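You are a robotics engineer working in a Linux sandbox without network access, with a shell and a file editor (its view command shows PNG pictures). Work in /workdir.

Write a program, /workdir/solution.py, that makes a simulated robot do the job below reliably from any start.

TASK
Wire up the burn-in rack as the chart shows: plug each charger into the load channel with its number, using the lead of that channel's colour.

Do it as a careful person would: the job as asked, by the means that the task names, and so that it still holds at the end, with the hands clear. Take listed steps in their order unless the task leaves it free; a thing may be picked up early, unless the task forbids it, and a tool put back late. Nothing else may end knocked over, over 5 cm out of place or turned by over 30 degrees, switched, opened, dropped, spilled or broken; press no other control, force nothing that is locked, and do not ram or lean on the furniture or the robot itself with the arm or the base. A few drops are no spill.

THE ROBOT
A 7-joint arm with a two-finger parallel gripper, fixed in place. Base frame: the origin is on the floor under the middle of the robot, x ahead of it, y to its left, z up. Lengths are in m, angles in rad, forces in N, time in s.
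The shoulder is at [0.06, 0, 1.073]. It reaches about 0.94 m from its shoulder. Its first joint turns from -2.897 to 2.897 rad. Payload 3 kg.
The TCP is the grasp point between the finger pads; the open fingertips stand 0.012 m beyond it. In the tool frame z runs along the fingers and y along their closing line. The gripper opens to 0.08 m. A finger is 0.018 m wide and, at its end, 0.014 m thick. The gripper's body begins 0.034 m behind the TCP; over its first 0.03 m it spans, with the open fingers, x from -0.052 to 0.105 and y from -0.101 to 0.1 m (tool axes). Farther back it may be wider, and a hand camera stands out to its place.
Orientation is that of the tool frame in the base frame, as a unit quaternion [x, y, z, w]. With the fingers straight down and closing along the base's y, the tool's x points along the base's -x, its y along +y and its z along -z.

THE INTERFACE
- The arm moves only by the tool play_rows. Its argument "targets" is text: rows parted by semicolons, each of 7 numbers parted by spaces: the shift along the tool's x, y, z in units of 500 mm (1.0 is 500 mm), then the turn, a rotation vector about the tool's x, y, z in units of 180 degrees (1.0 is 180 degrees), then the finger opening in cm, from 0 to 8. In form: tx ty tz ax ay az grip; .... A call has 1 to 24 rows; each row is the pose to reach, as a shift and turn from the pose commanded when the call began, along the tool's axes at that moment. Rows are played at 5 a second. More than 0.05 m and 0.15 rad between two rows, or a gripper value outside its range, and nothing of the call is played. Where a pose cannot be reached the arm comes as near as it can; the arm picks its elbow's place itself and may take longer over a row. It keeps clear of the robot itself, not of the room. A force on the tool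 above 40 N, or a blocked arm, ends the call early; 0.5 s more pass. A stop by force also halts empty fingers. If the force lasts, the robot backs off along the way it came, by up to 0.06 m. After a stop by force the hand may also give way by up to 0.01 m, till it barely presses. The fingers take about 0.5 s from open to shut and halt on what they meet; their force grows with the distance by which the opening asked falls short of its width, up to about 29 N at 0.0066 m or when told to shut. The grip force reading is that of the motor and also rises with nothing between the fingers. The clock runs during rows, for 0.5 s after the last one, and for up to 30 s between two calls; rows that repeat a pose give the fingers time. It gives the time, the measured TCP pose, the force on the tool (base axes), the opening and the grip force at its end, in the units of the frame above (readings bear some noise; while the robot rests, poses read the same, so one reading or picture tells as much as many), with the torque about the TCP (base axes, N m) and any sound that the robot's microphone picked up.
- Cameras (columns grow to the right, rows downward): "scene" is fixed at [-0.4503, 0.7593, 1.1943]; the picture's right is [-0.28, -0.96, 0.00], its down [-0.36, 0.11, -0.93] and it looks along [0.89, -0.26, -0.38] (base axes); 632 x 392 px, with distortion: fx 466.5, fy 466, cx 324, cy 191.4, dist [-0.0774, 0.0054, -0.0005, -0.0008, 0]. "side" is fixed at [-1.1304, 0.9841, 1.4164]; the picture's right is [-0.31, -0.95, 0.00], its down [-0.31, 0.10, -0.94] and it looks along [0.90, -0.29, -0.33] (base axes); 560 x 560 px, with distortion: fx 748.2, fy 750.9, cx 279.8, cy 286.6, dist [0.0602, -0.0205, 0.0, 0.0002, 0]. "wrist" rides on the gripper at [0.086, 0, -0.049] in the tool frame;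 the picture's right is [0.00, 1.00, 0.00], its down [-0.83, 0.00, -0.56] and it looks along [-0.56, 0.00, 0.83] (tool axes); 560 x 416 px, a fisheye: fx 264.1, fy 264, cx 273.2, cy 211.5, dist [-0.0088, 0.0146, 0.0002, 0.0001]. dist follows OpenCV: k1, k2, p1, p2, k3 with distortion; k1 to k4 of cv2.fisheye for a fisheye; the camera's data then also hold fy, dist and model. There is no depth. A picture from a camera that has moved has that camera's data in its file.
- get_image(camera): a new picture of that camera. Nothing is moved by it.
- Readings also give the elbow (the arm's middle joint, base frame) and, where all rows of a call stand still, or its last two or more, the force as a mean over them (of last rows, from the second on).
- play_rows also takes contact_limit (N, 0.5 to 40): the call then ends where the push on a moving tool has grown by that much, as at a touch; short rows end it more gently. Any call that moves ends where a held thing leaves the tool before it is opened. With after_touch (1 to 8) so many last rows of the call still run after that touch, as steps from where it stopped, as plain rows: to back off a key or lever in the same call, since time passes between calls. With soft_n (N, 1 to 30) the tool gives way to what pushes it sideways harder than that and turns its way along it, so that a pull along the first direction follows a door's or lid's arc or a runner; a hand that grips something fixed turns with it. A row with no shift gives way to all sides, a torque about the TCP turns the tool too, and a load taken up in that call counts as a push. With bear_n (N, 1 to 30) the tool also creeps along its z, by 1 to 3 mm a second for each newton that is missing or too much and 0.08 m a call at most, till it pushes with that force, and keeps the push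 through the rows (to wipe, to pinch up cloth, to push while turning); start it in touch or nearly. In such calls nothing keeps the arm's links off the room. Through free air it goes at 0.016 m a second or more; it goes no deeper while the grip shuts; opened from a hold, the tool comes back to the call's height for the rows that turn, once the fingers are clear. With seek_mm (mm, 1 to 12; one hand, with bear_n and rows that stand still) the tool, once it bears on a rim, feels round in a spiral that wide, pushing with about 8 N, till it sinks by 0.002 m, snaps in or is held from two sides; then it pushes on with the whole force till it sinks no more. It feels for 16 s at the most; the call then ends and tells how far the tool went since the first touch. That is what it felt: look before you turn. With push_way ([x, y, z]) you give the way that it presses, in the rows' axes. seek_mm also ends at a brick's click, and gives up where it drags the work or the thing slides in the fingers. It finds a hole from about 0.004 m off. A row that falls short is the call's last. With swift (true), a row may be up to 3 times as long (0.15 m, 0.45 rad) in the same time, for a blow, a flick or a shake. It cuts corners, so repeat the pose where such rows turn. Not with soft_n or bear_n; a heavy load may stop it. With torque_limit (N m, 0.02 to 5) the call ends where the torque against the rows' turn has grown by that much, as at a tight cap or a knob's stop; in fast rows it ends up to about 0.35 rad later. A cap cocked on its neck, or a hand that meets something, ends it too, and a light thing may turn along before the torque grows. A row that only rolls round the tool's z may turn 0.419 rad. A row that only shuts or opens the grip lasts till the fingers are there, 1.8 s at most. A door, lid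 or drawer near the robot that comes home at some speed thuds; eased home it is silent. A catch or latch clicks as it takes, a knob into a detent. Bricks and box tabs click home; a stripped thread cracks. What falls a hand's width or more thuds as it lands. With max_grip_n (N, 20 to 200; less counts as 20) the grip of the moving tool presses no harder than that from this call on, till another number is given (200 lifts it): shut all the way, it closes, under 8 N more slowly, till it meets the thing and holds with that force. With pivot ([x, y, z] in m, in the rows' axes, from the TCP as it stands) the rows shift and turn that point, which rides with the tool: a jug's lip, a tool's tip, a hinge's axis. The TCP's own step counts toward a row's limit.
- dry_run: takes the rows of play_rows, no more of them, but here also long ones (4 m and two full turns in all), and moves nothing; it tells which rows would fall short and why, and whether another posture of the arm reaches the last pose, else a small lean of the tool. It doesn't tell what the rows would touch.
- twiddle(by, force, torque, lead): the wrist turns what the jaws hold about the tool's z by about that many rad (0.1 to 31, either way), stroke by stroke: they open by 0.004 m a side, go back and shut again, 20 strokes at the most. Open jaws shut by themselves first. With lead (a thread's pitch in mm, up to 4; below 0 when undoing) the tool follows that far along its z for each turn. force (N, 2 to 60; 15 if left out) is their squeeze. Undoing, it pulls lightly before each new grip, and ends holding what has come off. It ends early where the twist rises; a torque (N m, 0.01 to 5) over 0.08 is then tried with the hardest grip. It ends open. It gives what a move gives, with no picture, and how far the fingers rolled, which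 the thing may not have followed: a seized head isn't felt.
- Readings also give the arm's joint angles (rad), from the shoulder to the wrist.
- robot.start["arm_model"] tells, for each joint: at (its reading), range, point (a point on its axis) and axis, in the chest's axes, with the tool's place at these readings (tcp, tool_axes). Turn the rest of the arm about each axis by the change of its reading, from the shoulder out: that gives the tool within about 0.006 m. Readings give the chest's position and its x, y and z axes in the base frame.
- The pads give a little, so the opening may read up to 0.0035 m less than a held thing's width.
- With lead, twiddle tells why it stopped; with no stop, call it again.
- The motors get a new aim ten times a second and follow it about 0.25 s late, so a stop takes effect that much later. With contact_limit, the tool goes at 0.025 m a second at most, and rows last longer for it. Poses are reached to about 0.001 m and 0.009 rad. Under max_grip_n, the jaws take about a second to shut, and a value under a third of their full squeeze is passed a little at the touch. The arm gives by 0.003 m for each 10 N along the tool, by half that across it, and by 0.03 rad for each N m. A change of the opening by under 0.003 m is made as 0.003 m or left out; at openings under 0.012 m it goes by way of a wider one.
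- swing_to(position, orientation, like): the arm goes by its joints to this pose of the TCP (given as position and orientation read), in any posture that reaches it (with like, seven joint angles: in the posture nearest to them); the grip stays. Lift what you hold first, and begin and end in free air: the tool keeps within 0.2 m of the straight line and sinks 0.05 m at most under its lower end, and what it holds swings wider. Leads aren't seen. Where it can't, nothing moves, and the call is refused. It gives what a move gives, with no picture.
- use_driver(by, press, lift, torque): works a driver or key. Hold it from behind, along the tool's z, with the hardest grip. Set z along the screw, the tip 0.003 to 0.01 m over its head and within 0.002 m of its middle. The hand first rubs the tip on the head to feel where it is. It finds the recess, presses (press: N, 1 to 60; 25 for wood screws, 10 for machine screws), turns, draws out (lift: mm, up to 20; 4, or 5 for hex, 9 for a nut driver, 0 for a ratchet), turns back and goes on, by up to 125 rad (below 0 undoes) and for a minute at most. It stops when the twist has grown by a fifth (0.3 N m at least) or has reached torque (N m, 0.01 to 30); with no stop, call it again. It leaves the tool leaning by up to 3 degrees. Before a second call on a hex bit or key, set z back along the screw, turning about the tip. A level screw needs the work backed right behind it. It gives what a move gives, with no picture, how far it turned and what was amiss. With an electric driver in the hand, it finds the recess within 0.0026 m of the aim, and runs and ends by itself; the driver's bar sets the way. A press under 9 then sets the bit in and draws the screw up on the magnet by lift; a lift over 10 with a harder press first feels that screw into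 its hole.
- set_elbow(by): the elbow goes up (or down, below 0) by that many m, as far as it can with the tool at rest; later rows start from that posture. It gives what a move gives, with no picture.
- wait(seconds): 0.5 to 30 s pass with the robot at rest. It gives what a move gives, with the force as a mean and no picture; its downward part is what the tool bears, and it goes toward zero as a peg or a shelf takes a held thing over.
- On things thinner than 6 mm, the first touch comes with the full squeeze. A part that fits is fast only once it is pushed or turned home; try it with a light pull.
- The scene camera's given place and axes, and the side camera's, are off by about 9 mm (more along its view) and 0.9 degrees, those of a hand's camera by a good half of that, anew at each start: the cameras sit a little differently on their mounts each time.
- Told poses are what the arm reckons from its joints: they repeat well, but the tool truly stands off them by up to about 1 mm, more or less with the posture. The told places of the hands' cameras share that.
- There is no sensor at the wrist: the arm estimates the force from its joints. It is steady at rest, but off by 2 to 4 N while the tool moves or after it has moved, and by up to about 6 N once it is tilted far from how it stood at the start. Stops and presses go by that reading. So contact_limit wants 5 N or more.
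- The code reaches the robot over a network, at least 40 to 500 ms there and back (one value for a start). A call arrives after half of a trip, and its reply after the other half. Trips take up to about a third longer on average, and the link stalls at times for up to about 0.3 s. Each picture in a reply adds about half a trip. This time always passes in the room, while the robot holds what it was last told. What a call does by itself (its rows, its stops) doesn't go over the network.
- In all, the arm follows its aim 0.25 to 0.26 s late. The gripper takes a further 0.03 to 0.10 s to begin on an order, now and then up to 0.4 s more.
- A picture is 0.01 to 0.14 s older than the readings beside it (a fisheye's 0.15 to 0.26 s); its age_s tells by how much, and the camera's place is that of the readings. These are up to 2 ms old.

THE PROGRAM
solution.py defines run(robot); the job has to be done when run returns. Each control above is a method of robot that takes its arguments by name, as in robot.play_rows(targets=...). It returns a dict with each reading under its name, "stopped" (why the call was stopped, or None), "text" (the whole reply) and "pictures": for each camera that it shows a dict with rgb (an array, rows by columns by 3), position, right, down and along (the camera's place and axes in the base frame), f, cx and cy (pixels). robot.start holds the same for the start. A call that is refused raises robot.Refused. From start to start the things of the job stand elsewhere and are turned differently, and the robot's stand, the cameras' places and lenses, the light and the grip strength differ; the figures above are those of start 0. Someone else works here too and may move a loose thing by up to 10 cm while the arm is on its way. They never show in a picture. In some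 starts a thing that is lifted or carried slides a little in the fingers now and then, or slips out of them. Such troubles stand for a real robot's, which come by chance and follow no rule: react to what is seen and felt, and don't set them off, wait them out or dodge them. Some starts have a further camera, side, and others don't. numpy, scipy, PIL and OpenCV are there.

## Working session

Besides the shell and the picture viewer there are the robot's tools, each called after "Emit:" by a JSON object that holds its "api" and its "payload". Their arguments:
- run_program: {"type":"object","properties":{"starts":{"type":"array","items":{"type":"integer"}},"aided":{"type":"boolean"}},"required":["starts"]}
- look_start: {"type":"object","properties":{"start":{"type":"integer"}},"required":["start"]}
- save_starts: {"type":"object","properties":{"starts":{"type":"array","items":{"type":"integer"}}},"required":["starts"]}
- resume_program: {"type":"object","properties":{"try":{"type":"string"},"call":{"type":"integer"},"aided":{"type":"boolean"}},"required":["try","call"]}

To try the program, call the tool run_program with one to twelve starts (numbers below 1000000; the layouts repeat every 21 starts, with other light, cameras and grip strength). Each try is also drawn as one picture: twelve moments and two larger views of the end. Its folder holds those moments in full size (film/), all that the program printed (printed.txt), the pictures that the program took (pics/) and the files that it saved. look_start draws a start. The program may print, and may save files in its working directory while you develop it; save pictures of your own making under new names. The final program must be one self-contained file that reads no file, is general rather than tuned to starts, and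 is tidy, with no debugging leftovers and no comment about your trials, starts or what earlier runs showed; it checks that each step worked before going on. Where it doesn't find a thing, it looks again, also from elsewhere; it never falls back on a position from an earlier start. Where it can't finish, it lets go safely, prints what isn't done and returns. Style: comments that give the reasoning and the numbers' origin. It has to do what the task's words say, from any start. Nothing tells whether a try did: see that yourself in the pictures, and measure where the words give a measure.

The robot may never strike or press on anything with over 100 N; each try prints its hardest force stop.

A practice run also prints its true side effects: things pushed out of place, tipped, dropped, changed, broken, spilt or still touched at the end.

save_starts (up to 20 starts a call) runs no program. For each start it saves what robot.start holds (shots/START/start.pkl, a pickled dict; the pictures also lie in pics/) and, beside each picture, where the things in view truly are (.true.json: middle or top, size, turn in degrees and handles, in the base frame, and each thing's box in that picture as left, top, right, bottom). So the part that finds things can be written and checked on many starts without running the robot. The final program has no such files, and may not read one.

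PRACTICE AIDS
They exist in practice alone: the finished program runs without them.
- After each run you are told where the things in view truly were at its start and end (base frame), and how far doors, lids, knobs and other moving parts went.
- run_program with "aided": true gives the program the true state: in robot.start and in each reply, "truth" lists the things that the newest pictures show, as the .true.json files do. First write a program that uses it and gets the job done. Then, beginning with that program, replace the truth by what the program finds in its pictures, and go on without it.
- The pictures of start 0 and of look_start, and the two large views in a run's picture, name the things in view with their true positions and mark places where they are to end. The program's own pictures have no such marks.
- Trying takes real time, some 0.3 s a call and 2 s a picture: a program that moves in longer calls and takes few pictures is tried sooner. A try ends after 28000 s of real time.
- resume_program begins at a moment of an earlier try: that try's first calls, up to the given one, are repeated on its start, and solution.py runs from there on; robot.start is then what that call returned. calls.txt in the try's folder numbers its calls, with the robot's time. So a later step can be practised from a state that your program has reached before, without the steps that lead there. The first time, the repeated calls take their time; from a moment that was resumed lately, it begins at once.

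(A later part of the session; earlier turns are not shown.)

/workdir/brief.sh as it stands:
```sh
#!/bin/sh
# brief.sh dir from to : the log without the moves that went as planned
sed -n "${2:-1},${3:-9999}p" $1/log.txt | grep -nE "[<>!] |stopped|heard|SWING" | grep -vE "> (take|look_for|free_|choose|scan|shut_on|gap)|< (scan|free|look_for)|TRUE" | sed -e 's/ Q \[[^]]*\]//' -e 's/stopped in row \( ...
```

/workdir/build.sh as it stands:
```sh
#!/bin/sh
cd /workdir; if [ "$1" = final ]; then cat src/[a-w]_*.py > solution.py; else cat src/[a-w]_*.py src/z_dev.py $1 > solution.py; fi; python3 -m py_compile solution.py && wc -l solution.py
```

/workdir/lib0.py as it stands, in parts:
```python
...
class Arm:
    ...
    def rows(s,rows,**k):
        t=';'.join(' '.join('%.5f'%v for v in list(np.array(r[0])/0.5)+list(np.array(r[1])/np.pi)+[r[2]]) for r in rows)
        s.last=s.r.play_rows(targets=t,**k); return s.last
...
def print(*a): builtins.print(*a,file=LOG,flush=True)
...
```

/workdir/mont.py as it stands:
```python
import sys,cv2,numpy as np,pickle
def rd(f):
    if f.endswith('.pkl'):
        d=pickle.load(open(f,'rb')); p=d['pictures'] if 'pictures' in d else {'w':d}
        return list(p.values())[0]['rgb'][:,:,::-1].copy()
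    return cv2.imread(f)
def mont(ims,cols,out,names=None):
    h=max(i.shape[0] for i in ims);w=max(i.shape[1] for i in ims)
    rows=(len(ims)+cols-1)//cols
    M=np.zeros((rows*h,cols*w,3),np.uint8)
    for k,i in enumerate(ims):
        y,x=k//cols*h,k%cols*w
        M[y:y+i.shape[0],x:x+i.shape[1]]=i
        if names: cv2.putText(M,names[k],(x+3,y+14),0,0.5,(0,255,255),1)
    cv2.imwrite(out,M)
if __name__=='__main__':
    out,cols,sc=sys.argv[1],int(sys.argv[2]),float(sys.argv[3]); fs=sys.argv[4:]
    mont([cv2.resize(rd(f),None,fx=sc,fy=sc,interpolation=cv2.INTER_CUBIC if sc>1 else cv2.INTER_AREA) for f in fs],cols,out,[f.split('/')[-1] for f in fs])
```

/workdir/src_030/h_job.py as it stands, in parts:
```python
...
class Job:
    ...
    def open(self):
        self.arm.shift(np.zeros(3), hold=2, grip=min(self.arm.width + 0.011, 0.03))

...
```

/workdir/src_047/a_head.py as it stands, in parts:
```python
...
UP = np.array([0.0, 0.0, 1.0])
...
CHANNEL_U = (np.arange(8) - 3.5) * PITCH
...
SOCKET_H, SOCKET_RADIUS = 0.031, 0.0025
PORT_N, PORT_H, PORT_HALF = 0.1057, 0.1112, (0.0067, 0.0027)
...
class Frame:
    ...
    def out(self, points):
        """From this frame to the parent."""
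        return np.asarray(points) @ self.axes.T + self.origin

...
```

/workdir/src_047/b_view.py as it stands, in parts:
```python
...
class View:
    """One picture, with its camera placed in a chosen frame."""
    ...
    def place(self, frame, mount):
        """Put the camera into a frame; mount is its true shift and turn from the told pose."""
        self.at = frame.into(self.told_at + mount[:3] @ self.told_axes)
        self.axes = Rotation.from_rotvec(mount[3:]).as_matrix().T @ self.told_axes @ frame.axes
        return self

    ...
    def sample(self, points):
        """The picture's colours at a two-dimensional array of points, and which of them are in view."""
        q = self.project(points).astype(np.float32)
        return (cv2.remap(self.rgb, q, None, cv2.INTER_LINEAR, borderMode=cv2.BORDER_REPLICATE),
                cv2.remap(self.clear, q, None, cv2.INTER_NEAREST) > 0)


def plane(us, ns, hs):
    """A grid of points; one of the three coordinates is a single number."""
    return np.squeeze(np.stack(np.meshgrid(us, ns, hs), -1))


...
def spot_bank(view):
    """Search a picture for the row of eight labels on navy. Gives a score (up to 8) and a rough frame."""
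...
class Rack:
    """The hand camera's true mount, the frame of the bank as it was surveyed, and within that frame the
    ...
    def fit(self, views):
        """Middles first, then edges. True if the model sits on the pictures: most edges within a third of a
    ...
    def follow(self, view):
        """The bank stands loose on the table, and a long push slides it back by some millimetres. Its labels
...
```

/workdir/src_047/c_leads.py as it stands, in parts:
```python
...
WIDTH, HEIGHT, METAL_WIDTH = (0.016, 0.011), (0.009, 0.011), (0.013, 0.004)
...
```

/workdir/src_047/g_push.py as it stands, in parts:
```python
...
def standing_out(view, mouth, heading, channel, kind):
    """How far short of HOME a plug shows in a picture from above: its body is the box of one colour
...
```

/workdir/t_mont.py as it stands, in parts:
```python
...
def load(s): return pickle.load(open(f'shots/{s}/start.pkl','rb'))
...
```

```bash
cd /workdir && sed -n 815,840p runs/047_start139/log.txt | sed -e 's/ Q \[[^]]*\]//' -e 's/stops so far.*N st/st/' -e 's/stops so far.*//' | cut -c1-230; echo; sed -n 122,140p runs/047_start139/log.txt | sed -e 's/ Q \[[^]]*\]//' | cut -c1-200; echo; sed -n 266,284p runs/047_start136/log.txt | sed -e 's/ Q \[[^]]*\]//' | cut -c1-200; cat half.py
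```

```text
   #459 t850 8 at [-132.7, -121.0, 169.3] miss 1.2 h-0.00 t-0.00 q7 0.73 F [0.4, -0.3, 0.5] w 0.0301  
   look w103 [-0.1328, -0.1204, 0.1693] t 850.0
   #461 t852 8 at [-352.0, -120.2, 169.3] miss 1.0 h-0.00 t-0.00 q7 0.98 F [0.9, 0.7, 0.9] w 0.0301  
   look w104 [-0.3524, -0.1205, 0.1696] t 852.5
 < scan {'[6, 1]': 'P(purple barrel [0.3787, -0.0583, 0.007] h0.08 p0.00 r0.36 m0.18)'}
 > lay_anew 6 
   > seize 6 
     > choose - ['S', 'S', 'S', 'S'] 
       #463 t859 23 at [381.7, -105.3, 86.8] miss 3.5 h0.20 t0.10 q7 -0.65 F [0.6, -1.0, 0.6] w 0.0301  
       look w105 [0.3811, -0.1051, 0.087] t 858.6
     < choose G([0.3815, -0.109, 0.0132] h3.19 t0.10 o0.0280 f0.0004 c7.91)
     > shut_on G([0.3815, -0.109, 0.0132] h3.19 t0.10 o0.0280 f0.0004 c7.91) [0.0007, 0.028] 
       #465 t865 24 at [381.6, -108.8, 27.0] miss 0.3 h3.19 t0.10 q7 -3.09 F [1.1, -0.8, 1.8] w 0.027  
       #466 t866 1 at [381.9, -108.8, 27.3] miss 0.4 h3.19 t0.10 q7 -3.10 F [1.1, -1.2, 0.7] w 0.027  
       #467 t868 9 at [381.0, -109.0, 13.9] miss 0.8 h3.19 t0.10 q7 -3.09 F [1.3, -0.4, 1.9] w 0.027 {'contact_limit': 12} 
       #468 t869 3 at [381.0, -109.6, 13.9] miss 0.6 h3.19 t0.09 q7 -3.08 F [1.0, -2.2, 6.9] w 0.0117  stopped in row 1: the force on the tool passed its limit at 40 N (the readings are from after the stop); the commanded pose is 
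     ! TROUBLE shut_on the fingers shut to 0.0117 m
 > let_go 
   #469 t869 3 at [381.2, -109.2, 13.0] miss 1.0 h3.19 t0.09 q7 -3.08 F [-2.3, -11.3, 29.9] w 0.0117  stopped in row 1: the force on the tool passed its limit at 40 N (the readings are from after the stop); the commanded pose is n
   #470 t871 3 at [381.3, -109.8, 73.6] miss 0.8 h3.19 t0.09 q7 -3.16 F [0.6, -1.1, 0.6] w 0.0228  
 #471 t872 6 at [380.2, -109.4, 309.4] miss 1.3 h3.19 t0.09 q7 -3.48 F [0.3, 0.7, 0.3] w 0.0228  
 #472 t878 24 at [30.1, -146.3, 309.9] miss 1.0 h0.24 t0.01 q7 -0.33 F [2.1, -0.3, 0.4] w 0.0228  
 #473 t879 2 at [0.2, -150.2, 310.4] miss 0.5 h0.00 t-0.00 q7 -0.06 F [0.6, -1.9, 1.7] w 0.0228  
 SWING [-0.0, -0.1494, 0.3104] [1.21, -0.1, 0.05, 2.25, 0.01, 1.0, 0.47] None , 2.246, 0.012, 0.998, 0.473] | elbow: [0.0728, 0.0481, 1.396] | chest position: [0.0, -0.0003, 1.0729] | chest axes: [[1.0, 0.0, 0.0], [0.0, 1.0, 0.0],
 > scan 
   #475 t885 11 at [-300.0, -122.5, 169.1] miss 2.7 h0.00 t0.00 q7 0.90 F [1.0, -0.4, -0.1] w 0.0298  

       #65 t116 3 at [-31.5, 76.3, 180.9] miss 1.2 h0.00 t0.08 q7 0.50 F [0.9, -0.8, -1.7] w 0.026 
     < push_home True
     > plug_barrel 3 [-0.041, -0.177, 0.0] 
       > take 3 1 [-0.041, -0.177, 0.0] 
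         > look_for 3 1 [-0.041, -0.177, 0.0] 
           #66 t119 8 at [29.4, -116.6, 149.4] miss 0.8 h-0.00 t-0.00 q7 0.48 F [0.3, 0.3, 1.6] w 0.026 
           look w021 [0.0293, -0.1164, 0.1496] t 118.6
         < look_for ['S', 'P(blue barrel [-0.0563, -0.1761, 0.0064] h-2.98 p0.00 r-0.20 m0.08)']
         #68 t124 24 at [-47.0, -166.1, 141.0] miss 0.5 h2.94 t0.09 q7 -2.20 F [1.8, -0.0, 0.8] w 0.0299 
         #69 t126 7 at [-57.7, -172.4, 85.6] miss 1.1 h3.30 t0.09 q7 -2.37 F [0.3, -0.3, 0.6] w 0.0299 
         look w022 [-0.058, -0.1722, 0.0854] t 126.3
         > shut_on G([-0.0574, -0.1721, 0.0138] h3.33 t0.10 o0.0245 f0.0010 c0.01) [0.009, 0.0155] 
           #71 t128 3 at [-57.2, -171.9, 27.5] miss 0.5 h3.33 t0.11 q7 -2.33 F [0.4, -0.6, 0.5] w 0.024 
           #72 t130 8 at [-57.3, -172.0, 14.2] miss 0.4 h3.33 t0.10 q7 -2.30 F [1.3, -0.1, 0.5] w 0.024 {'contact_limit': 12}
           #73 t131 3 at [-57.4, -171.9, 14.7] miss 0.5 h3.33 t0.09 q7 -2.30 F [-0.6, -0.7, 1.5] w 0.01  stops so far: 1, the hardest at 40 N stopped in row 1: the force on the tool passed its limit a
         ! TROUBLE shut_on the fingers shut to 0.0100 m
 > let_go 
   #74 t132 3 at [-57.4, -171.9, 14.7] miss 0.0 h3.33 t0.09 q7 -2.30 F [1.0, 0.1, 0.3] w 0.0211  stops so far: 1, the hardest at 40 N
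   #75 t134 3 at [-56.8, -172.2, 74.0] miss 1.0 h3.33 t0.09 q7 -2.37 F [1.4, 1.1, -1.7] w 0.0211  stops so far: 1, the hardest at 40 N

     < push_home True
     > plug_barrel 0 [-0.207, -0.177, 0.0] 
       > take 0 1 [-0.207, -0.177, 0.0] 
         > look_for 0 1 [-0.207, -0.177, 0.0] 
           #139 t267 8 at [-138.2, -117.1, 149.1] miss 1.5 h-0.00 t0.00 q7 0.56 F [0.4, -1.7, 0.4] w 0.0259 
           look w037 [-0.1384, -0.1165, 0.1494] t 267.0
         < look_for ['S', 'P(red barrel [-0.1982, -0.1729, 0.006] h-2.89 p0.00 r0.09 m0.08)']
         #141 t273 24 at [-190.4, -162.0, 141.6] miss 0.8 h2.91 t0.09 q7 -2.14 F [0.3, -1.4, 2.3] w 0.0301 
         #142 t275 8 at [-199.2, -168.8, 84.7] miss 0.3 h3.38 t0.10 q7 -2.47 F [0.6, -0.5, -0.0] w 0.0301 
         look w038 [-0.1991, -0.1682, 0.0846] t 275.1
         > shut_on G([-0.1981, -0.1704, 0.0138] h3.38 t0.00 o0.0242 f0.0018 c0.00) [0.009, 0.0155] 
           #144 t277 3 at [-197.7, -170.8, 27.5] miss 0.7 h3.38 t0.01 q7 -2.32 F [-0.2, -0.6, 0.8] w 0.024 
           #145 t279 8 at [-198.2, -169.8, 14.6] miss 1.0 h3.38 t-0.01 q7 -2.29 F [-0.2, -1.6, 0.0] w 0.024 {'contact_limit': 12}
           #146 t280 3 at [-198.3, -169.8, 14.8] miss 0.2 h3.38 t-0.01 q7 -2.29 F [0.9, -2.4, 4.2] w 0.0102  stops so far: 1, the hardest at 40 N stopped in row 1: the force on the tool passed its lim
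         ! TROUBLE shut_on the fingers shut to 0.0102 m
 > let_go 
   #147 t281 3 at [-198.3, -169.7, 14.7] miss 0.2 h3.38 t-0.01 q7 -2.29 F [0.1, -0.9, -0.8] w 0.0211  stops so far: 1, the hardest at 40 N
   #148 t283 3 at [-198.2, -170.5, 74.5] miss 0.8 h3.38 t-0.01 q7 -2.36 F [-0.6, -0.8, 0.2] w 0.0211  stops so far: 1, the hardest at 40 N
 #149 t284 6 at [-198.3, -170.2, 310.5] miss 0.5 h3.38 t-0.01 q7 -2.72 F [-0.4, -0.3, 0.1] w 0.0211  stops so far: 1, the hardest at 40 N
exec(open('dev.py').read())
ims=[]
for a in sys.argv[1:]:
    if a.startswith('runs'): d=a; continue
    v=loadv(f'{d}/w{int(a):03d}.pkl'); im=v.rgb[::-1,::-1,::-1].copy()
    cv2.putText(im,d[-8:]+' '+a,(3,15),0,.5,(0,255,255),1); ims.append(im)
mont(ims,min(3,len(ims)),'v/a.png')
```

```bash
cd /workdir && W=170 ./brief.sh runs/047_start145 | grep -vE "TOUCH|SWING" | sed -n 1,140p
```

```text
52: > wire 7 [0.1338, -0.1011, 0.0045] 
64:   < take P(black flat [0.1339, -0.101, 0.0035] h0.47 p0.01 r0.00 m0.02)
65:   > plug_flat 7 
71:     > push_home 7 0 [[0, -0.012, 0]] 
74:       #44 t95 24 at [216.6, 74.5, 122.3] miss 6.6 h0.00 t0.08 q7 -0.22 F [1.1, -21.9, 4.4] w 0.0148 {'contact_limit': 24} heard: snap
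79:     < push_home True
80:     > plug_barrel 7 [0.177, -0.177, 0.0] 
93:       < take P(black barrel [0.1704, -0.1723, 0.0057] h3.09 p0.08 r0.27 m0.11)
102:       > push_home 7 1 [[0.01, -0.015, 0.07], [0.01, -0.004, 0], [-0.016, -0.001, 0]] 
109:       < push_home True
119:       < gap 0.0005
120:       > unplug 7 1 
126:         #75 t161 9 at [216.8, -47.2, 39.7] miss 0.8 h-0.00 t0.10 q7 -0.79 F [-0.9, -0.5, 1.0] w 0.0101  heard: pop
134:       > push_home 7 1 [[0.028, -0.015, 0.07], [0.028, -0.008, 0], [0.028, 0.001, 0], [-0.024, 0.001, 0]] 
141:       < push_home True
151:       < gap 0.0
179: > wire 6 [0.3468, -0.0122, 0.0045] 
191:   < take P(purple flat [0.3462, -0.0125, 0.0054] h-0.06 p-0.03 r0.00 m0.03)
192:   > plug_flat 6 
198:     > push_home 6 0 [[0, -0.012, 0]] 
204:       #115 t258 6 at [154.3, 71.5, 120.2] miss 9.3 h-0.00 t0.30 q7 0.37 F [0.8, -12.8, 0.4] w 0.0151 {'seek_mm': 4, 'bear_n': 24} : [0.0074, 0.0003, 0.0005] heard: s
208:     < push_home True
209:     > plug_barrel 6 [0.135, -0.177, 0.0] 
222:       < take P(purple barrel [0.1303, -0.1741, 0.0081] h-2.98 p-0.02 r0.35 m0.09)
231:       > push_home 6 1 [[0.01, -0.015, 0.07], [0.01, -0.004, 0], [-0.016, -0.001, 0]] 
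237:         #136 t312 6 at [153.8, -22.6, 39.1] miss 1.2 h-0.03 t0.10 q7 -0.03 F [0.1, -9.5, 0.3] w 0.0099 {'seek_mm': 4, 'bear_n': 24} : [0.0001, 0.001, 0.0006] stopped
248:       < push_home False
250:       > put_down [0.1303, -0.1541, 0.0081] 3.2991 
258:     ! TROUBLE plug_barrel its barrel plug didn't go in
259: > let_go 
273: > plug_barrel 6 [0.1344, -0.1456, 0.0067] 
286:   < take P(purple barrel [0.1337, -0.1463, 0.007] h2.67 p-0.01 r0.31 m0.04)
294:   > push_home 6 1 [[0.028, -0.015, 0.07], [0.028, -0.008, 0], [0.028, 0.001, 0], [-0.024, 0.001, 0]] 
300:     #182 t427 6 at [154.3, -21.0, 40.8] miss 8.5 h-0.00 t0.05 q7 0.12 F [0.9, -10.9, 2.6] w 0.0097 {'seek_mm': 4, 'bear_n': 24} : [0.0042, 0.0007, 0.0055] stopped in
310:   < push_home False
312:   > put_down [0.1337, -0.1263, 0.007] 2.6678 
321: ! TROUBLE plug_barrel its barrel plug didn't go in
322: > let_go 
335: > rehang 6 
336:   > unplug 6 0 
342:     #215 t501 9 at [154.5, 46.8, 120.8] miss 0.9 h-0.00 t0.11 q7 0.43 F [0.6, 0.3, 1.2] w 0.0151  heard: pop
344:   > plug_flat 6 
347:     #217 t505 12 at [155.1, -25.9, 240.1] miss 158.7 h0.00 t0.11 q7 0.17 F [1.2, -0.9, 0.4] w 0.0  heard: thud stopped in row 6: the held thing left the tool; the co
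348:   ! TROUBLE plug_flat the hand was stopped, or lost what it held
349: > let_go 
377: > move_aside 2 [0.0157, -0.06, 0.0045] 
389:   < take P(green flat [0.0155, -0.0601, 0.0044] h-0.32 p-0.01 r0.00 m0.02)
392:   > put_down [0.0155, -0.13, 0.005] 0.0 
420: > wire 4 [0.2255, -0.1211, 0.0045] 
432:   < take P(orange flat [0.2251, -0.1213, 0.0051] h0.22 p-0.00 r0.00 m0.03)
433:   > plug_flat 4 
439:     > push_home 4 0 [[0, -0.012, 0]] 
442:       #263 t607 24 at [30.4, 75.0, 121.1] miss 4.6 h0.00 t0.09 q7 0.25 F [2.7, -17.2, 5.3] w 0.015 {'contact_limit': 24} heard: snap
447:     < push_home True
448:     > plug_barrel 4 [-0.039, -0.177, 0.0] 
461:       < take P(orange barrel [-0.0351, -0.1781, 0.0052] h-3.11 p0.01 r-0.02 m0.03)
470:       > push_home 4 1 [[0.01, -0.015, 0.07], [0.01, -0.004, 0], [-0.016, -0.001, 0]] 
473:         #282 t652 24 at [30.9, -18.4, 42.9] miss 6.7 h0.00 t0.09 q7 0.04 F [4.7, -22.3, 8.7] w 0.01 {'contact_limit': 24} heard: snap
478:       < push_home True
488:       < gap -0.0015
512: > wire 5 [-0.0655, -0.0779, 0.0045] 
524:   < take P(white flat [-0.0658, -0.0775, 0.0037] h-0.30 p-0.02 r0.00 m0.03)
525:   > plug_flat 5 
531:     > push_home 5 0 [[0, -0.012, 0]] 
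538:     < push_home True
539:     > plug_barrel 5 [0.103, -0.177, 0.0] 
552:       < take P(white barrel [0.1491, -0.1712, 0.0063] h-2.34 p-0.06 r-0.01 m0.05)
561:       > push_home 5 1 [[0.01, -0.015, 0.07], [0.01, -0.004, 0], [-0.016, -0.001, 0]] 
567:         #335 t777 6 at [92.7, -16.5, 40.3] miss 7.3 h0.01 t0.00 q7 0.12 F [-0.4, -9.9, 2.5] w 0.0101 {'seek_mm': 4, 'bear_n': 24} : [0.0063, 0.0, 0.0024] heard: snap
571:       < push_home True
581:       < gap -0.0005
600: > wire 2 [0.0147, -0.1283, 0.0045] 
612:   < take P(green flat [0.0149, -0.1281, 0.004] h0.02 p-0.02 r0.00 m0.03)
613:   > plug_flat 2 
619:     > push_home 2 0 [[0, -0.012, 0]] 
622:       #363 t837 24 at [-93.5, 75.3, 121.0] miss 5.3 h-0.00 t0.11 q7 0.57 F [4.4, -19.4, 7.7] w 0.015 {'contact_limit': 24} heard: snap
627:     < push_home True
628:     > plug_barrel 2 [-0.063, -0.177, 0.0] 
641:       < take P(green barrel [-0.0587, -0.1791, 0.0052] h-2.73 p0.01 r-0.02 m0.04)
650:       > push_home 2 1 [[0.01, -0.015, 0.07], [0.01, -0.004, 0], [-0.016, -0.001, 0]] 
653:         #382 t883 24 at [-92.9, -18.8, 40.8] miss 6.4 h0.01 t0.08 q7 0.38 F [-0.1, -15.9, 6.0] w 0.0101 {'contact_limit': 24} heard: snap
658:       < push_home True
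668:       < gap -0.0005
685: > wire 3 [-0.2225, -0.0797, 0.0045] 
697:   < take P(blue flat [-0.2224, -0.0793, 0.0039] h-0.32 p0.02 r0.00 m0.02)
698:   > plug_flat 3 
704:     > push_home 3 0 [[0, -0.012, 0]] 
707:       #411 t944 24 at [-31.7, 75.7, 121.9] miss 4.8 h-0.00 t0.06 q7 0.17 F [3.5, -18.9, 5.8] w 0.015 {'contact_limit': 24} heard: snap
712:     < push_home True
713:     > plug_barrel 3 [-0.051, -0.177, 0.0] 
726:       < take P(blue barrel [-0.0467, -0.1727, 0.0049] h-2.89 p0.01 r-0.07 m0.03)
735:       > push_home 3 1 [[0.01, -0.015, 0.07], [0.01, -0.004, 0], [-0.016, -0.001, 0]] 
738:         #430 t988 24 at [-31.1, -18.3, 40.8] miss 6.1 h0.00 t0.08 q7 -0.07 F [2.5, -19.7, 7.8] w 0.0101 {'contact_limit': 24} heard: snap
743:       < push_home True
753:       < gap -0.0005
771: > wire 1 [-0.325, -0.1414, 0.0045] 
783:   < take P(yellow flat [-0.3254, -0.1419, 0.006] h1.51 p0.07 r0.00 m0.02)
784:   > plug_flat 1 
790:     > push_home 1 0 [[0, -0.012, 0]] 
796:       #465 t1066 6 at [-154.7, 72.3, 120.3] miss 5.1 h0.02 t0.11 q7 0.48 F [3.0, -10.3, -0.1] w 0.0148 {'seek_mm': 4, 'bear_n': 24} : [0.0034, -0.001, 0.0009] stoppe
798:       #467 t1070 5 at [-155.3, 77.7, 120.9] miss 4.9 h-0.00 t0.06 q7 0.49 F [3.2, -18.8, 5.4] w 0.0148 {'bear_n': 24} heard: snap
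803:     < push_home True
804:     > plug_barrel 1 [-0.185, -0.177, 0.0] 
817:       < take P(yellow barrel [-0.2065, -0.1737, 0.005] h2.79 p0.01 r-0.04 m0.03)
826:       > push_home 1 1 [[0.01, -0.015, 0.07], [0.01, -0.004, 0], [-0.016, -0.001, 0]] 
829:         #486 t1113 24 at [-155.0, -19.3, 40.3] miss 6.5 h0.01 t0.08 q7 0.47 F [3.3, -19.9, 5.8] w 0.0101 {'contact_limit': 24} heard: snap
834:       < push_home True
844:       < gap -0.0015
857: > wire 0 [-0.1426, -0.1057, 0.0045] 
869:   < take P(red flat [-0.1427, -0.1057, 0.0039] h0.09 p0.01 r0.00 m0.03)
870:   > plug_flat 0 
876:     > push_home 0 0 [[0, -0.012, 0]] 
879:       #515 t1172 24 at [-217.5, 75.2, 121.7] miss 4.7 h-0.00 t0.09 q7 0.50 F [3.1, -14.6, 4.5] w 0.015 {'contact_limit': 24} heard: snap
884:     < push_home True
885:     > plug_barrel 0 [-0.237, -0.177, 0.0] 
898:       < take P(red barrel [-0.2425, -0.1726, 0.0067] h-3.02 p-0.01 r0.86 m0.04)
907:       > push_home 0 1 [[0.01, -0.015, 0.07], [0.01, -0.004, 0], [-0.016, -0.001, 0]] 
910:         #534 t1216 24 at [-217.0, -19.0, 37.9] miss 5.8 h0.00 t0.10 q7 0.46 F [2.0, -15.1, 1.9] w 0.014 {'contact_limit': 24} heard: snap
915:       < push_home True
925:       < gap -0.001
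939: > lay_anew 6 
940:   > seize 6 
945:     < choose G([0.1472, -0.1165, 0.0144] h2.60 t0.10 o0.0262 f0.0016 c0.01)
950:   > lay_out 6 
957:     > put_down [0.08, -0.13, 0.06] -1.3963 
973: > lay_anew 6 
974:   > seize 6 
978:     < choose G([0.08, -0.1283, 0.0138] h-1.52 t0.10 o0.0247 f0.0010 c0.01)
983:   > lay_out 6 
989:     > put_down [-0.12, -0.13, 0.06] 1.5708 
1010: > wire 6 [0.0993, -0.1327, 0.0045] 
1017:     ! TROUBLE look_for its flat plug isn't in sight
1018: > let_go 
1033: > wire 6 [0.097, -0.1327, 0.0045] 
1040:     ! TROUBLE look_for its flat plug isn't in sight
1041: > let_go 
1054: > lay_anew 6 
1055:   > seize 6 
1059:     < choose G([-0.1186, -0.1351, 0.0144] h1.43 t0.10 o0.0262 f0.0016 c0.01)
1064:   > lay_out 6 
```

```bash
cd /workdir && sed -n '222,248p;286,310p' runs/047_start145/log.txt | sed -e 's/ Q \[[^]]*\]//' -e 's/the tool went since the first touch//' -e 's/stopped in row \([0-9]*\): the force on the tool changed.*/TOUCH\1/' | cut -c1-200
```

```text
       < take P(purple barrel [0.1303, -0.1741, 0.0081] h-2.98 p-0.02 r0.35 m0.09)
       #127 t283 5 at [155.2, -120.5, 110.0] miss 0.6 h3.30 t0.12 q7 -3.10 F [2.2, -1.6, 2.3] w 0.0137 
       #128 t288 24 at [155.7, -66.6, 108.9] miss 1.3 h0.37 t0.11 q7 -0.36 F [0.2, -2.2, -0.7] w 0.0137 
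       #129 t290 5 at [153.9, -59.5, 111.1] miss 1.6 h0.00 t0.12 q7 0.07 F [0.0, -1.9, 0.8] w 0.0137 
       look w029 [0.1542, -0.0594, 0.1109] t 290.4
       edges 0.1559 125 120 bank [0.0001, -0.0001, 0.0, 0.002]
       edges 0.1566 124 118 bank [0.0001, -0.0001, 0.0, 0.0018]
       edges 0.1595 124 119 bank [0.0001, -0.0001, 0.0, 0.0018]
       edges 0.2399 58 40 bank [0.0005, 0.0085, 0.0, -0.0025]
       > push_home 6 1 [[0.01, -0.015, 0.07], [0.01, -0.004, 0], [-0.016, -0.001, 0]] 
         #131 t294 10 at [155.5, -32.6, 37.4] miss 1.0 h-0.00 t0.12 q7 -0.07 F [0.2, -0.3, 0.4] w 0.0137 
         #132 t296 3 at [155.4, -32.5, 38.5] miss 0.4 h0.00 t0.12 q7 -0.09 F [-1.1, -1.1, 1.0] w 0.0137 
         #133 t301 24 at [154.6, -22.4, 38.5] miss 8.9 h0.01 t0.11 q7 -0.08 F [0.3, -1.7, 0.4] w 0.01 {'contact_limit': 24} TOUCH22
         #134 t302 1 at [154.7, -22.5, 38.3] miss 0.2 h0.01 t0.11 q7 -0.09 F [-0.7, -1.3, -0.2] w 0.01 
         #135 t303 2 at [154.7, -22.5, 38.3] miss 3.0 h0.01 t0.12 q7 -0.09 F [-1.5, 4.1, -1.8] w 0.01 
         #136 t312 6 at [153.8, -22.6, 39.1] miss 1.2 h-0.03 t0.10 q7 -0.03 F [0.1, -9.5, 0.3] w 0.0099 {'seek_mm': 4, 'bear_n': 24} : [0.0001, 0.001, 0.0006] stopped in row 6: it sank and bears again
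         #137 t313 5 at [154.4, -23.0, 38.0] miss 0.7 h-0.00 t0.15 q7 -0.07 F [3.8, -24.4, 7.5] w 0.0099 {'bear_n': 24}
         #138 t315 5 at [154.5, -21.7, 40.2] miss 0.8 h0.00 t0.05 q7 -0.04 F [5.0, -22.5, 8.8] w 0.0099 {'bear_n': 24}
         #139 t317 6 at [154.5, -22.6, 36.3] miss 1.1 h-0.00 t0.21 q7 -0.09 F [7.5, -27.4, 8.5] w 0.0099 {'bear_n': 24}
         #140 t320 6 at [154.8, -19.3, 41.9] miss 2.3 h0.00 t-0.02 q7 -0.04 F [6.6, -19.5, 8.4] w 0.0099 {'bear_n': 24}
         #141 t322 7 at [154.3, -20.1, 36.8] miss 4.4 h0.00 t0.29 q7 -0.11 F [7.7, -31.1, 12.8] w 0.0099 {'bear_n': 24}
         #142 t324 6 at [154.4, -18.9, 39.8] miss 3.8 h-0.00 t0.11 q7 -0.07 F [9.5, -19.1, 13.5] w 0.0099 {'bear_n': 24}
         #143 t325 1 at [154.4, -18.8, 39.8] miss 0.1 h-0.00 t0.11 q7 -0.07 F [10.0, -22.9, 14.7] w 0.0099 
         #144 t326 2 at [154.4, -18.9, 39.7] miss 5.0 h-0.00 t0.12 q7 -0.07 F [8.5, -8.2, 10.0] w 0.01 
         #145 t329 9 at [150.2, -42.0, 37.0] miss 5.3 h0.01 t0.11 q7 -0.07 F [1.5, 0.8, 2.3] w 0.01 
         #146 t331 3 at [149.8, -62.5, 66.4] miss 0.9 h0.00 t0.12 q7 -0.02 F [0.6, -0.8, -0.3] w 0.01 
       < push_home False
   < take P(purple barrel [0.1337, -0.1463, 0.007] h2.67 p-0.01 r0.31 m0.04)
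   #174 t395 5 at [155.0, -119.7, 109.4] miss 0.6 h2.67 t0.12 q7 -2.56 F [0.2, -0.6, 0.5] w 0.0138 
   #175 t401 24 at [155.4, -59.2, 109.9] miss 0.9 h0.01 t0.12 q7 0.18 F [1.0, -0.5, 0.1] w 0.0138 
   look w036 [0.1555, -0.0592, 0.1097] t 400.8
   edges 0.4099 49 33 bank [-0.0014, -0.0135, 0.0, -0.0481]
   edges 0.1778 129 120 bank [-0.0001, -0.0002, 0.0, 0.0014]
   edges 0.1759 128 120 bank [-0.0001, -0.0002, 0.0, 0.0015]
   edges 0.204 51 41 bank [0.0002, 0.0067, 0.0, 0.0044]
   > push_home 6 1 [[0.028, -0.015, 0.07], [0.028, -0.008, 0], [0.028, 0.001, 0], [-0.024, 0.001, 0]] 
     #177 t405 14 at [154.0, -32.7, 39.4] miss 1.0 h-0.01 t0.11 q7 0.11 F [0.3, -3.0, 1.1] w 0.0097 
     #178 t407 3 at [155.0, -32.5, 39.6] miss 0.3 h0.00 t0.11 q7 0.10 F [1.7, -2.1, 0.8] w 0.0097 
     #179 t412 24 at [154.7, -24.9, 36.3] miss 11.9 h0.01 t0.09 q7 0.10 F [0.8, -2.2, 2.3] w 0.0097 {'contact_limit': 24} TOUCH20
     #180 t413 1 at [154.9, -24.9, 36.4] miss 0.2 h0.01 t0.09 q7 0.10 F [0.9, -2.4, 2.3] w 0.0097 
     #181 t414 2 at [154.6, -28.2, 36.3] miss 0.4 h0.01 t0.09 q7 0.10 F [-0.3, -1.5, 2.4] w 0.0097 
     #182 t427 6 at [154.3, -21.0, 40.8] miss 8.5 h-0.00 t0.05 q7 0.12 F [0.9, -10.9, 2.6] w 0.0097 {'seek_mm': 4, 'bear_n': 24} : [0.0042, 0.0007, 0.0055] stopped in row 6: it sank and bears again, o
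     #183 t429 5 at [154.4, -20.9, 39.5] miss 0.7 h-0.00 t0.09 q7 0.11 F [1.6, -24.3, 9.2] w 0.0097 {'bear_n': 24}
     #184 t431 5 at [154.5, -19.0, 41.7] miss 1.4 h-0.00 t-0.01 q7 0.10 F [3.6, -21.9, 6.6] w 0.0097 {'bear_n': 24}
     #185 t433 6 at [154.6, -20.5, 37.7] miss 1.7 h-0.00 t0.17 q7 0.11 F [2.8, -28.1, 8.7] w 0.0097 {'bear_n': 24}
     #186 t435 5 at [154.5, -21.0, 36.1] miss 1.6 h0.01 t0.25 q7 0.11 F [2.9, -25.0, 5.0] w 0.0097 {'bear_n': 24}
     #187 t437 6 at [154.6, -19.2, 40.5] miss 1.8 h0.01 t0.05 q7 0.09 F [0.7, -21.7, 2.6] w 0.0097 {'bear_n': 24}
     #188 t438 1 at [154.6, -19.1, 40.5] miss 0.1 h0.01 t0.05 q7 0.10 F [0.8, -25.7, 3.4] w 0.0097 
     #189 t440 2 at [154.6, -19.2, 40.3] miss 5.6 h0.00 t0.06 q7 0.10 F [1.5, -7.3, -1.1] w 0.0097 
     #190 t442 9 at [153.9, -41.5, 41.8] miss 3.2 h0.01 t0.07 q7 0.10 F [1.1, -2.1, 2.0] w 0.0097 
     #191 t444 3 at [154.0, -62.1, 71.5] miss 0.7 h-0.00 t0.07 q7 0.12 F [2.1, 0.1, 1.8] w 0.0097 
   < push_home False
```

```bash
cd /workdir && ls runs/047_start141/pics | head -5; ls runs/047_start141/pics | wc -l; ls runs/047_start141 | grep -v pkl; cat runs/047_start141/pics/$(ls runs/047_start141/pics | grep json | sed -n 5p); echo; head -12 runs/047_start141/calls.txt | cut -c1-150; cat dev.py
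```

```text
000_scene.json
000_scene.png
000_side.json
000_side.png
000_wrist.json
204
calls.txt
film
film.png
log.txt
pics
printed.txt
solution.py
{"position": [0.0403, 0.5692, 0.96], "right": [-0.7105, 0.7037, 0.0021], "down": [0.5398, 0.5431, 0.6432], "along": [0.4514, 0.4581, -0.7657], "f": 264.1, "cx": 273.2, "cy": 211.5, "fy": 264.0, "dist": [-0.0088, 0.0146, 0.0002, 0.0001], "model": "fisheye", "age_s": 0.185}
1 2.4 s swing_to
2 3.3 s play_rows
3 4.6 s play_rows
4 4.8 s get_image
5 7.5 s play_rows
6 7.7 s get_image
7 9.7 s play_rows
8 9.9 s get_image
9 12.9 s play_rows
10 13.1 s get_image
11 15.9 s play_rows
12 16.1 s get_image
import numpy as np, cv2, pickle, glob, os, sys, time
os.chdir('/workdir')
for f in sorted(glob.glob('src/[a-w]_*.py')): exec(compile(open(f).read(), f, 'exec'))
from mont import mont
Sheet.plugs=lambda s,c,k=(0,1): best_pair(s.fits(c,k))
def loadv(f, frame=None, mount=None):
    d = pickle.load(open(f, 'rb')); p = d['picture']; p['rgb'] = cv2.imdecode(p['rgb'], 1)
    v = View(p, d['width'], d['mount'] if mount is None else mount); v.frame = frame or Frame(*d['frame']); v.mount = d['mount'] if mount is None else mount
    v.place(v.frame, v.mount); v.truth = d['truth']; v.meta = d; v.name = f; v.index=int(f[-7:-4]); return v
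def log(*a): print(*[np.round(x, 4).tolist() if isinstance(x, np.ndarray) else round(float(x), 4) if isinstance(x, (float, np.floating)) else x for x in a])

def rundir(s): return sorted(glob.glob(f'runs/01[234]_start{s}'))[-1]
def views(s): return [loadv(f) for f in sorted(glob.glob(rundir(s)+'/w*.pkl'))[-9:]]
def ortho(V,res=0.0015,ur=(-0.52,0.5),nr=(-0.3,0.03),h=0.003):
    G=plane(np.arange(*ur,res),np.arange(nr[1],nr[0],-res),h); out=np.zeros(G.shape,np.uint8); best=np.full(G.shape[:2],9.)
    for v in V:
        im,seen=v.sample(G); d=np.linalg.norm(G-v.at,axis=-1)**2/v.at[2]; m=seen&(d<best); out[m]=im[m]; best[m]=d[m]
    return out[:,:,::-1].copy()
import json
PAL=np.uint8([(40,40,220),(0,220,240),(60,180,40),(230,90,30),(0,130,255),(255,255,255),(200,40,150),(0,0,0),(150,150,150),(90,70,70)])
def draw(sh,plugs=(),sc=1):
    im=PAL[sh.owners]
    for p in plugs:
        q=sh.cells(p.at+np.array([[-1,-1],[1,-1],[1.6,0],[1,1],[-1,1]])*(BODY_HALF,WIDTH[p.kind]/2)@p.axes[:2])
        cv2.polylines(im,[np.rint(q).astype(np.int32)],True,(255,255,0) if p.kind==0 else (255,0,255),1)
        cv2.putText(im,'',(0,0),0,.3,(0,0,0))
    return im[::-1].copy()
def truths(s,fr):
    tr=json.load(open(glob.glob(f'shots/{s}/pics/*scene*.true.json')[0]))['things']; out={}
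    for t in tr:
        w=t['name'].split()
        if w[-1]=='plug':
            h=np.radians(t['yaw']+90)-fr.yaw; out[COLOURS.index(w[0]),KINDS.index(w[1])]=(fr.into(t['centre']),h)
    return out
import re
def scans_of(d):
    L=open(d+'/log.txt').read().split('\n'); out=[]
    for i,l in enumerate(L):
        if '> scan' in l:
            nx=[x for x in L[i+1:i+20] if x.startswith(' >')]
            out.append(([int(m.group(1)) for x in L[i:i+14] for m in [re.search(r'look w(\d+)',x)] if m][:4],nx[0][3:16] if nx else '',[int(re.search(r'push_home (\d) (\d)',L[a]).group(1))*2+int(re.search(r'push_home (\d) (\d)',L[a]).group(2)) for a in range(i) if '> push_home' in L[a] and next((x for x in L[a+1:] if 'push_home' in x),'').strip()=='< push_home True']))
    return out
class FakeRobot:
    Refused=KeyError
    def __init__(s,k): s.start=pickle.load(open(f'shots/{k%21}/start.pkl','rb'))
def job_at(d,k):
    w,nx,done=scans_of(d)[k]; V=[loadv(f'{d}/w{i:03d}.pkl') for i in w]; m=V[0].meta
    arm=Arm(FakeRobot(int(d.split('start')[1]))); arm.frame=V[0].frame; arm.mount=m['mount']
    rack=Rack(arm.frame); rack.adopt(np.array([*m['mount'],*m['frame'],*m['chargers'][:4],0,0,0,np.pi/2])); job=Job(arm,rack)
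    job.seated.reshape(-1)[done]=True
    it=iter(V)
    def sheet_from(station,middle,reach):
        v=next(it); return Sheet(v,np.array([v.meta['at'][0],0]),reach)
    job.sheet_from=sheet_from; job.V=V; job.did=nx
    return job
```

```bash
cd /workdir && cat > fin4.py <<'E'
# fin4.py dirs... : closing close-ups from the pictures of a run without logs
exec(open('dev.py').read())
def pic(f):
    p=json.load(open(f)); p['rgb']=cv2.imread(f[:-4]+'png')[:,:,::-1].copy(); return p
def closing(d):
    F=[f for f in sorted(glob.glob(d+'/pics/*_wrist.json')) if '000_' not in f]
    for i in range(6):
        score,rough=spot_bank(View(pic(F[i]),0.08))
        if score<1.5: continue
        r=Rack(rough)
        if r.fit([View(pic(f),0.08) for f in F[i+1:i+9]]): break
    else: print(d,'no fit'); return None,None
    V=[View(pic(f),0.08).place(r.frame,r.mount) for f in F[-4:]]
    [r.follow(v) for v in V[:3]]
    return V,r
ims=[]
for d in sys.argv[1:]:
    V,r=closing(d); rows=[]; gaps=[]
    if not V: continue
    for kind in (0,1):
        row=[]
        for k in range(8):
            v=V[k//2]; face,h=((r.chargers,PORT_H),(r.bank,SOCKET_H))[kind]
            gaps.append(standing_out(v,face.out((CHANNEL_U[k],0,h)),face.yaw-np.pi/2,k,kind)*1000)
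            G=plane(np.arange(-0.016,0.016,0.0004)+CHANNEL_U[k],np.arange(0.008,-0.046,-0.0004),0)
            im,seen=v.sample(face.out(G+UP*(h+HEIGHT[kind]/2))); im=im[:,:,::-1].copy(); im[~seen]//=3
            for n in (-0.001,-0.029): y=int((0.008-n)/0.0004); im[y,:12]=im[y,-12:]=(255,0,255)
            row.append(im)
        rows.append(np.hstack(row))
    print(d[-8:],'flat',*['%.1f'%g for g in gaps[:8]],'| barrel',*['%.1f'%g for g in gaps[8:]],'| bank mm',(r.bank.origin[:2]*1000).round(1),'|',repr(open(d+'/printed.txt').read()[:200]))
    im=np.vstack(rows); cv2.putText(im,d[-8:],(2,12),0,.45,(0,255,255),1); ims.append(im)
mont(ims[:6],2,'v/a.png')
if ims[6:]: mont(ims[6:],2,'v/b.png')
E
python3 fin4.py runs/047_start141 runs/047_start137 runs/047_start86; ./build.sh final
```

```text
start141 flat -1.0 -0.5 -1.5 -1.0 -1.5 -2.0 -1.0 -2.0 | barrel -1.5 -2.0 -1.0 -1.0 -2.0 -1.0 -1.0 0.0 | bank mm [-0.3  0.1] | 'sim 915 real 1030 cpu 60 swing unplug swing swing swing press\n'
start137 flat -1.5 -1.0 -1.0 -1.0 -1.0 -1.0 -0.5 -1.5 | barrel -1.5 -2.0 -1.0 -1.0 -2.0 -1.5 -1.5 0.0 | bank mm [ 0.1 -0.1] | "sim 1115 real 1112 cpu 94 swing move_aside move_aside move_aside [#235 choose: there is no room to grip its lead] swing [#264 take: its flat plug can't be gripped] lay_anew swing swing press\n"
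_start86 flat -1.5 -1.0 -1.5 -1.5 -1.5 -1.5 -1.0 -2.0 | barrel -1.0 -1.5 -1.0 -1.0 -2.0 -1.0 -1.0 -0.5 | bank mm [ 0.1 -0.1] | 'sim 861 real 990 cpu 67 swing swing swing swing swing move_aside swing\n'
1596 solution.py
```

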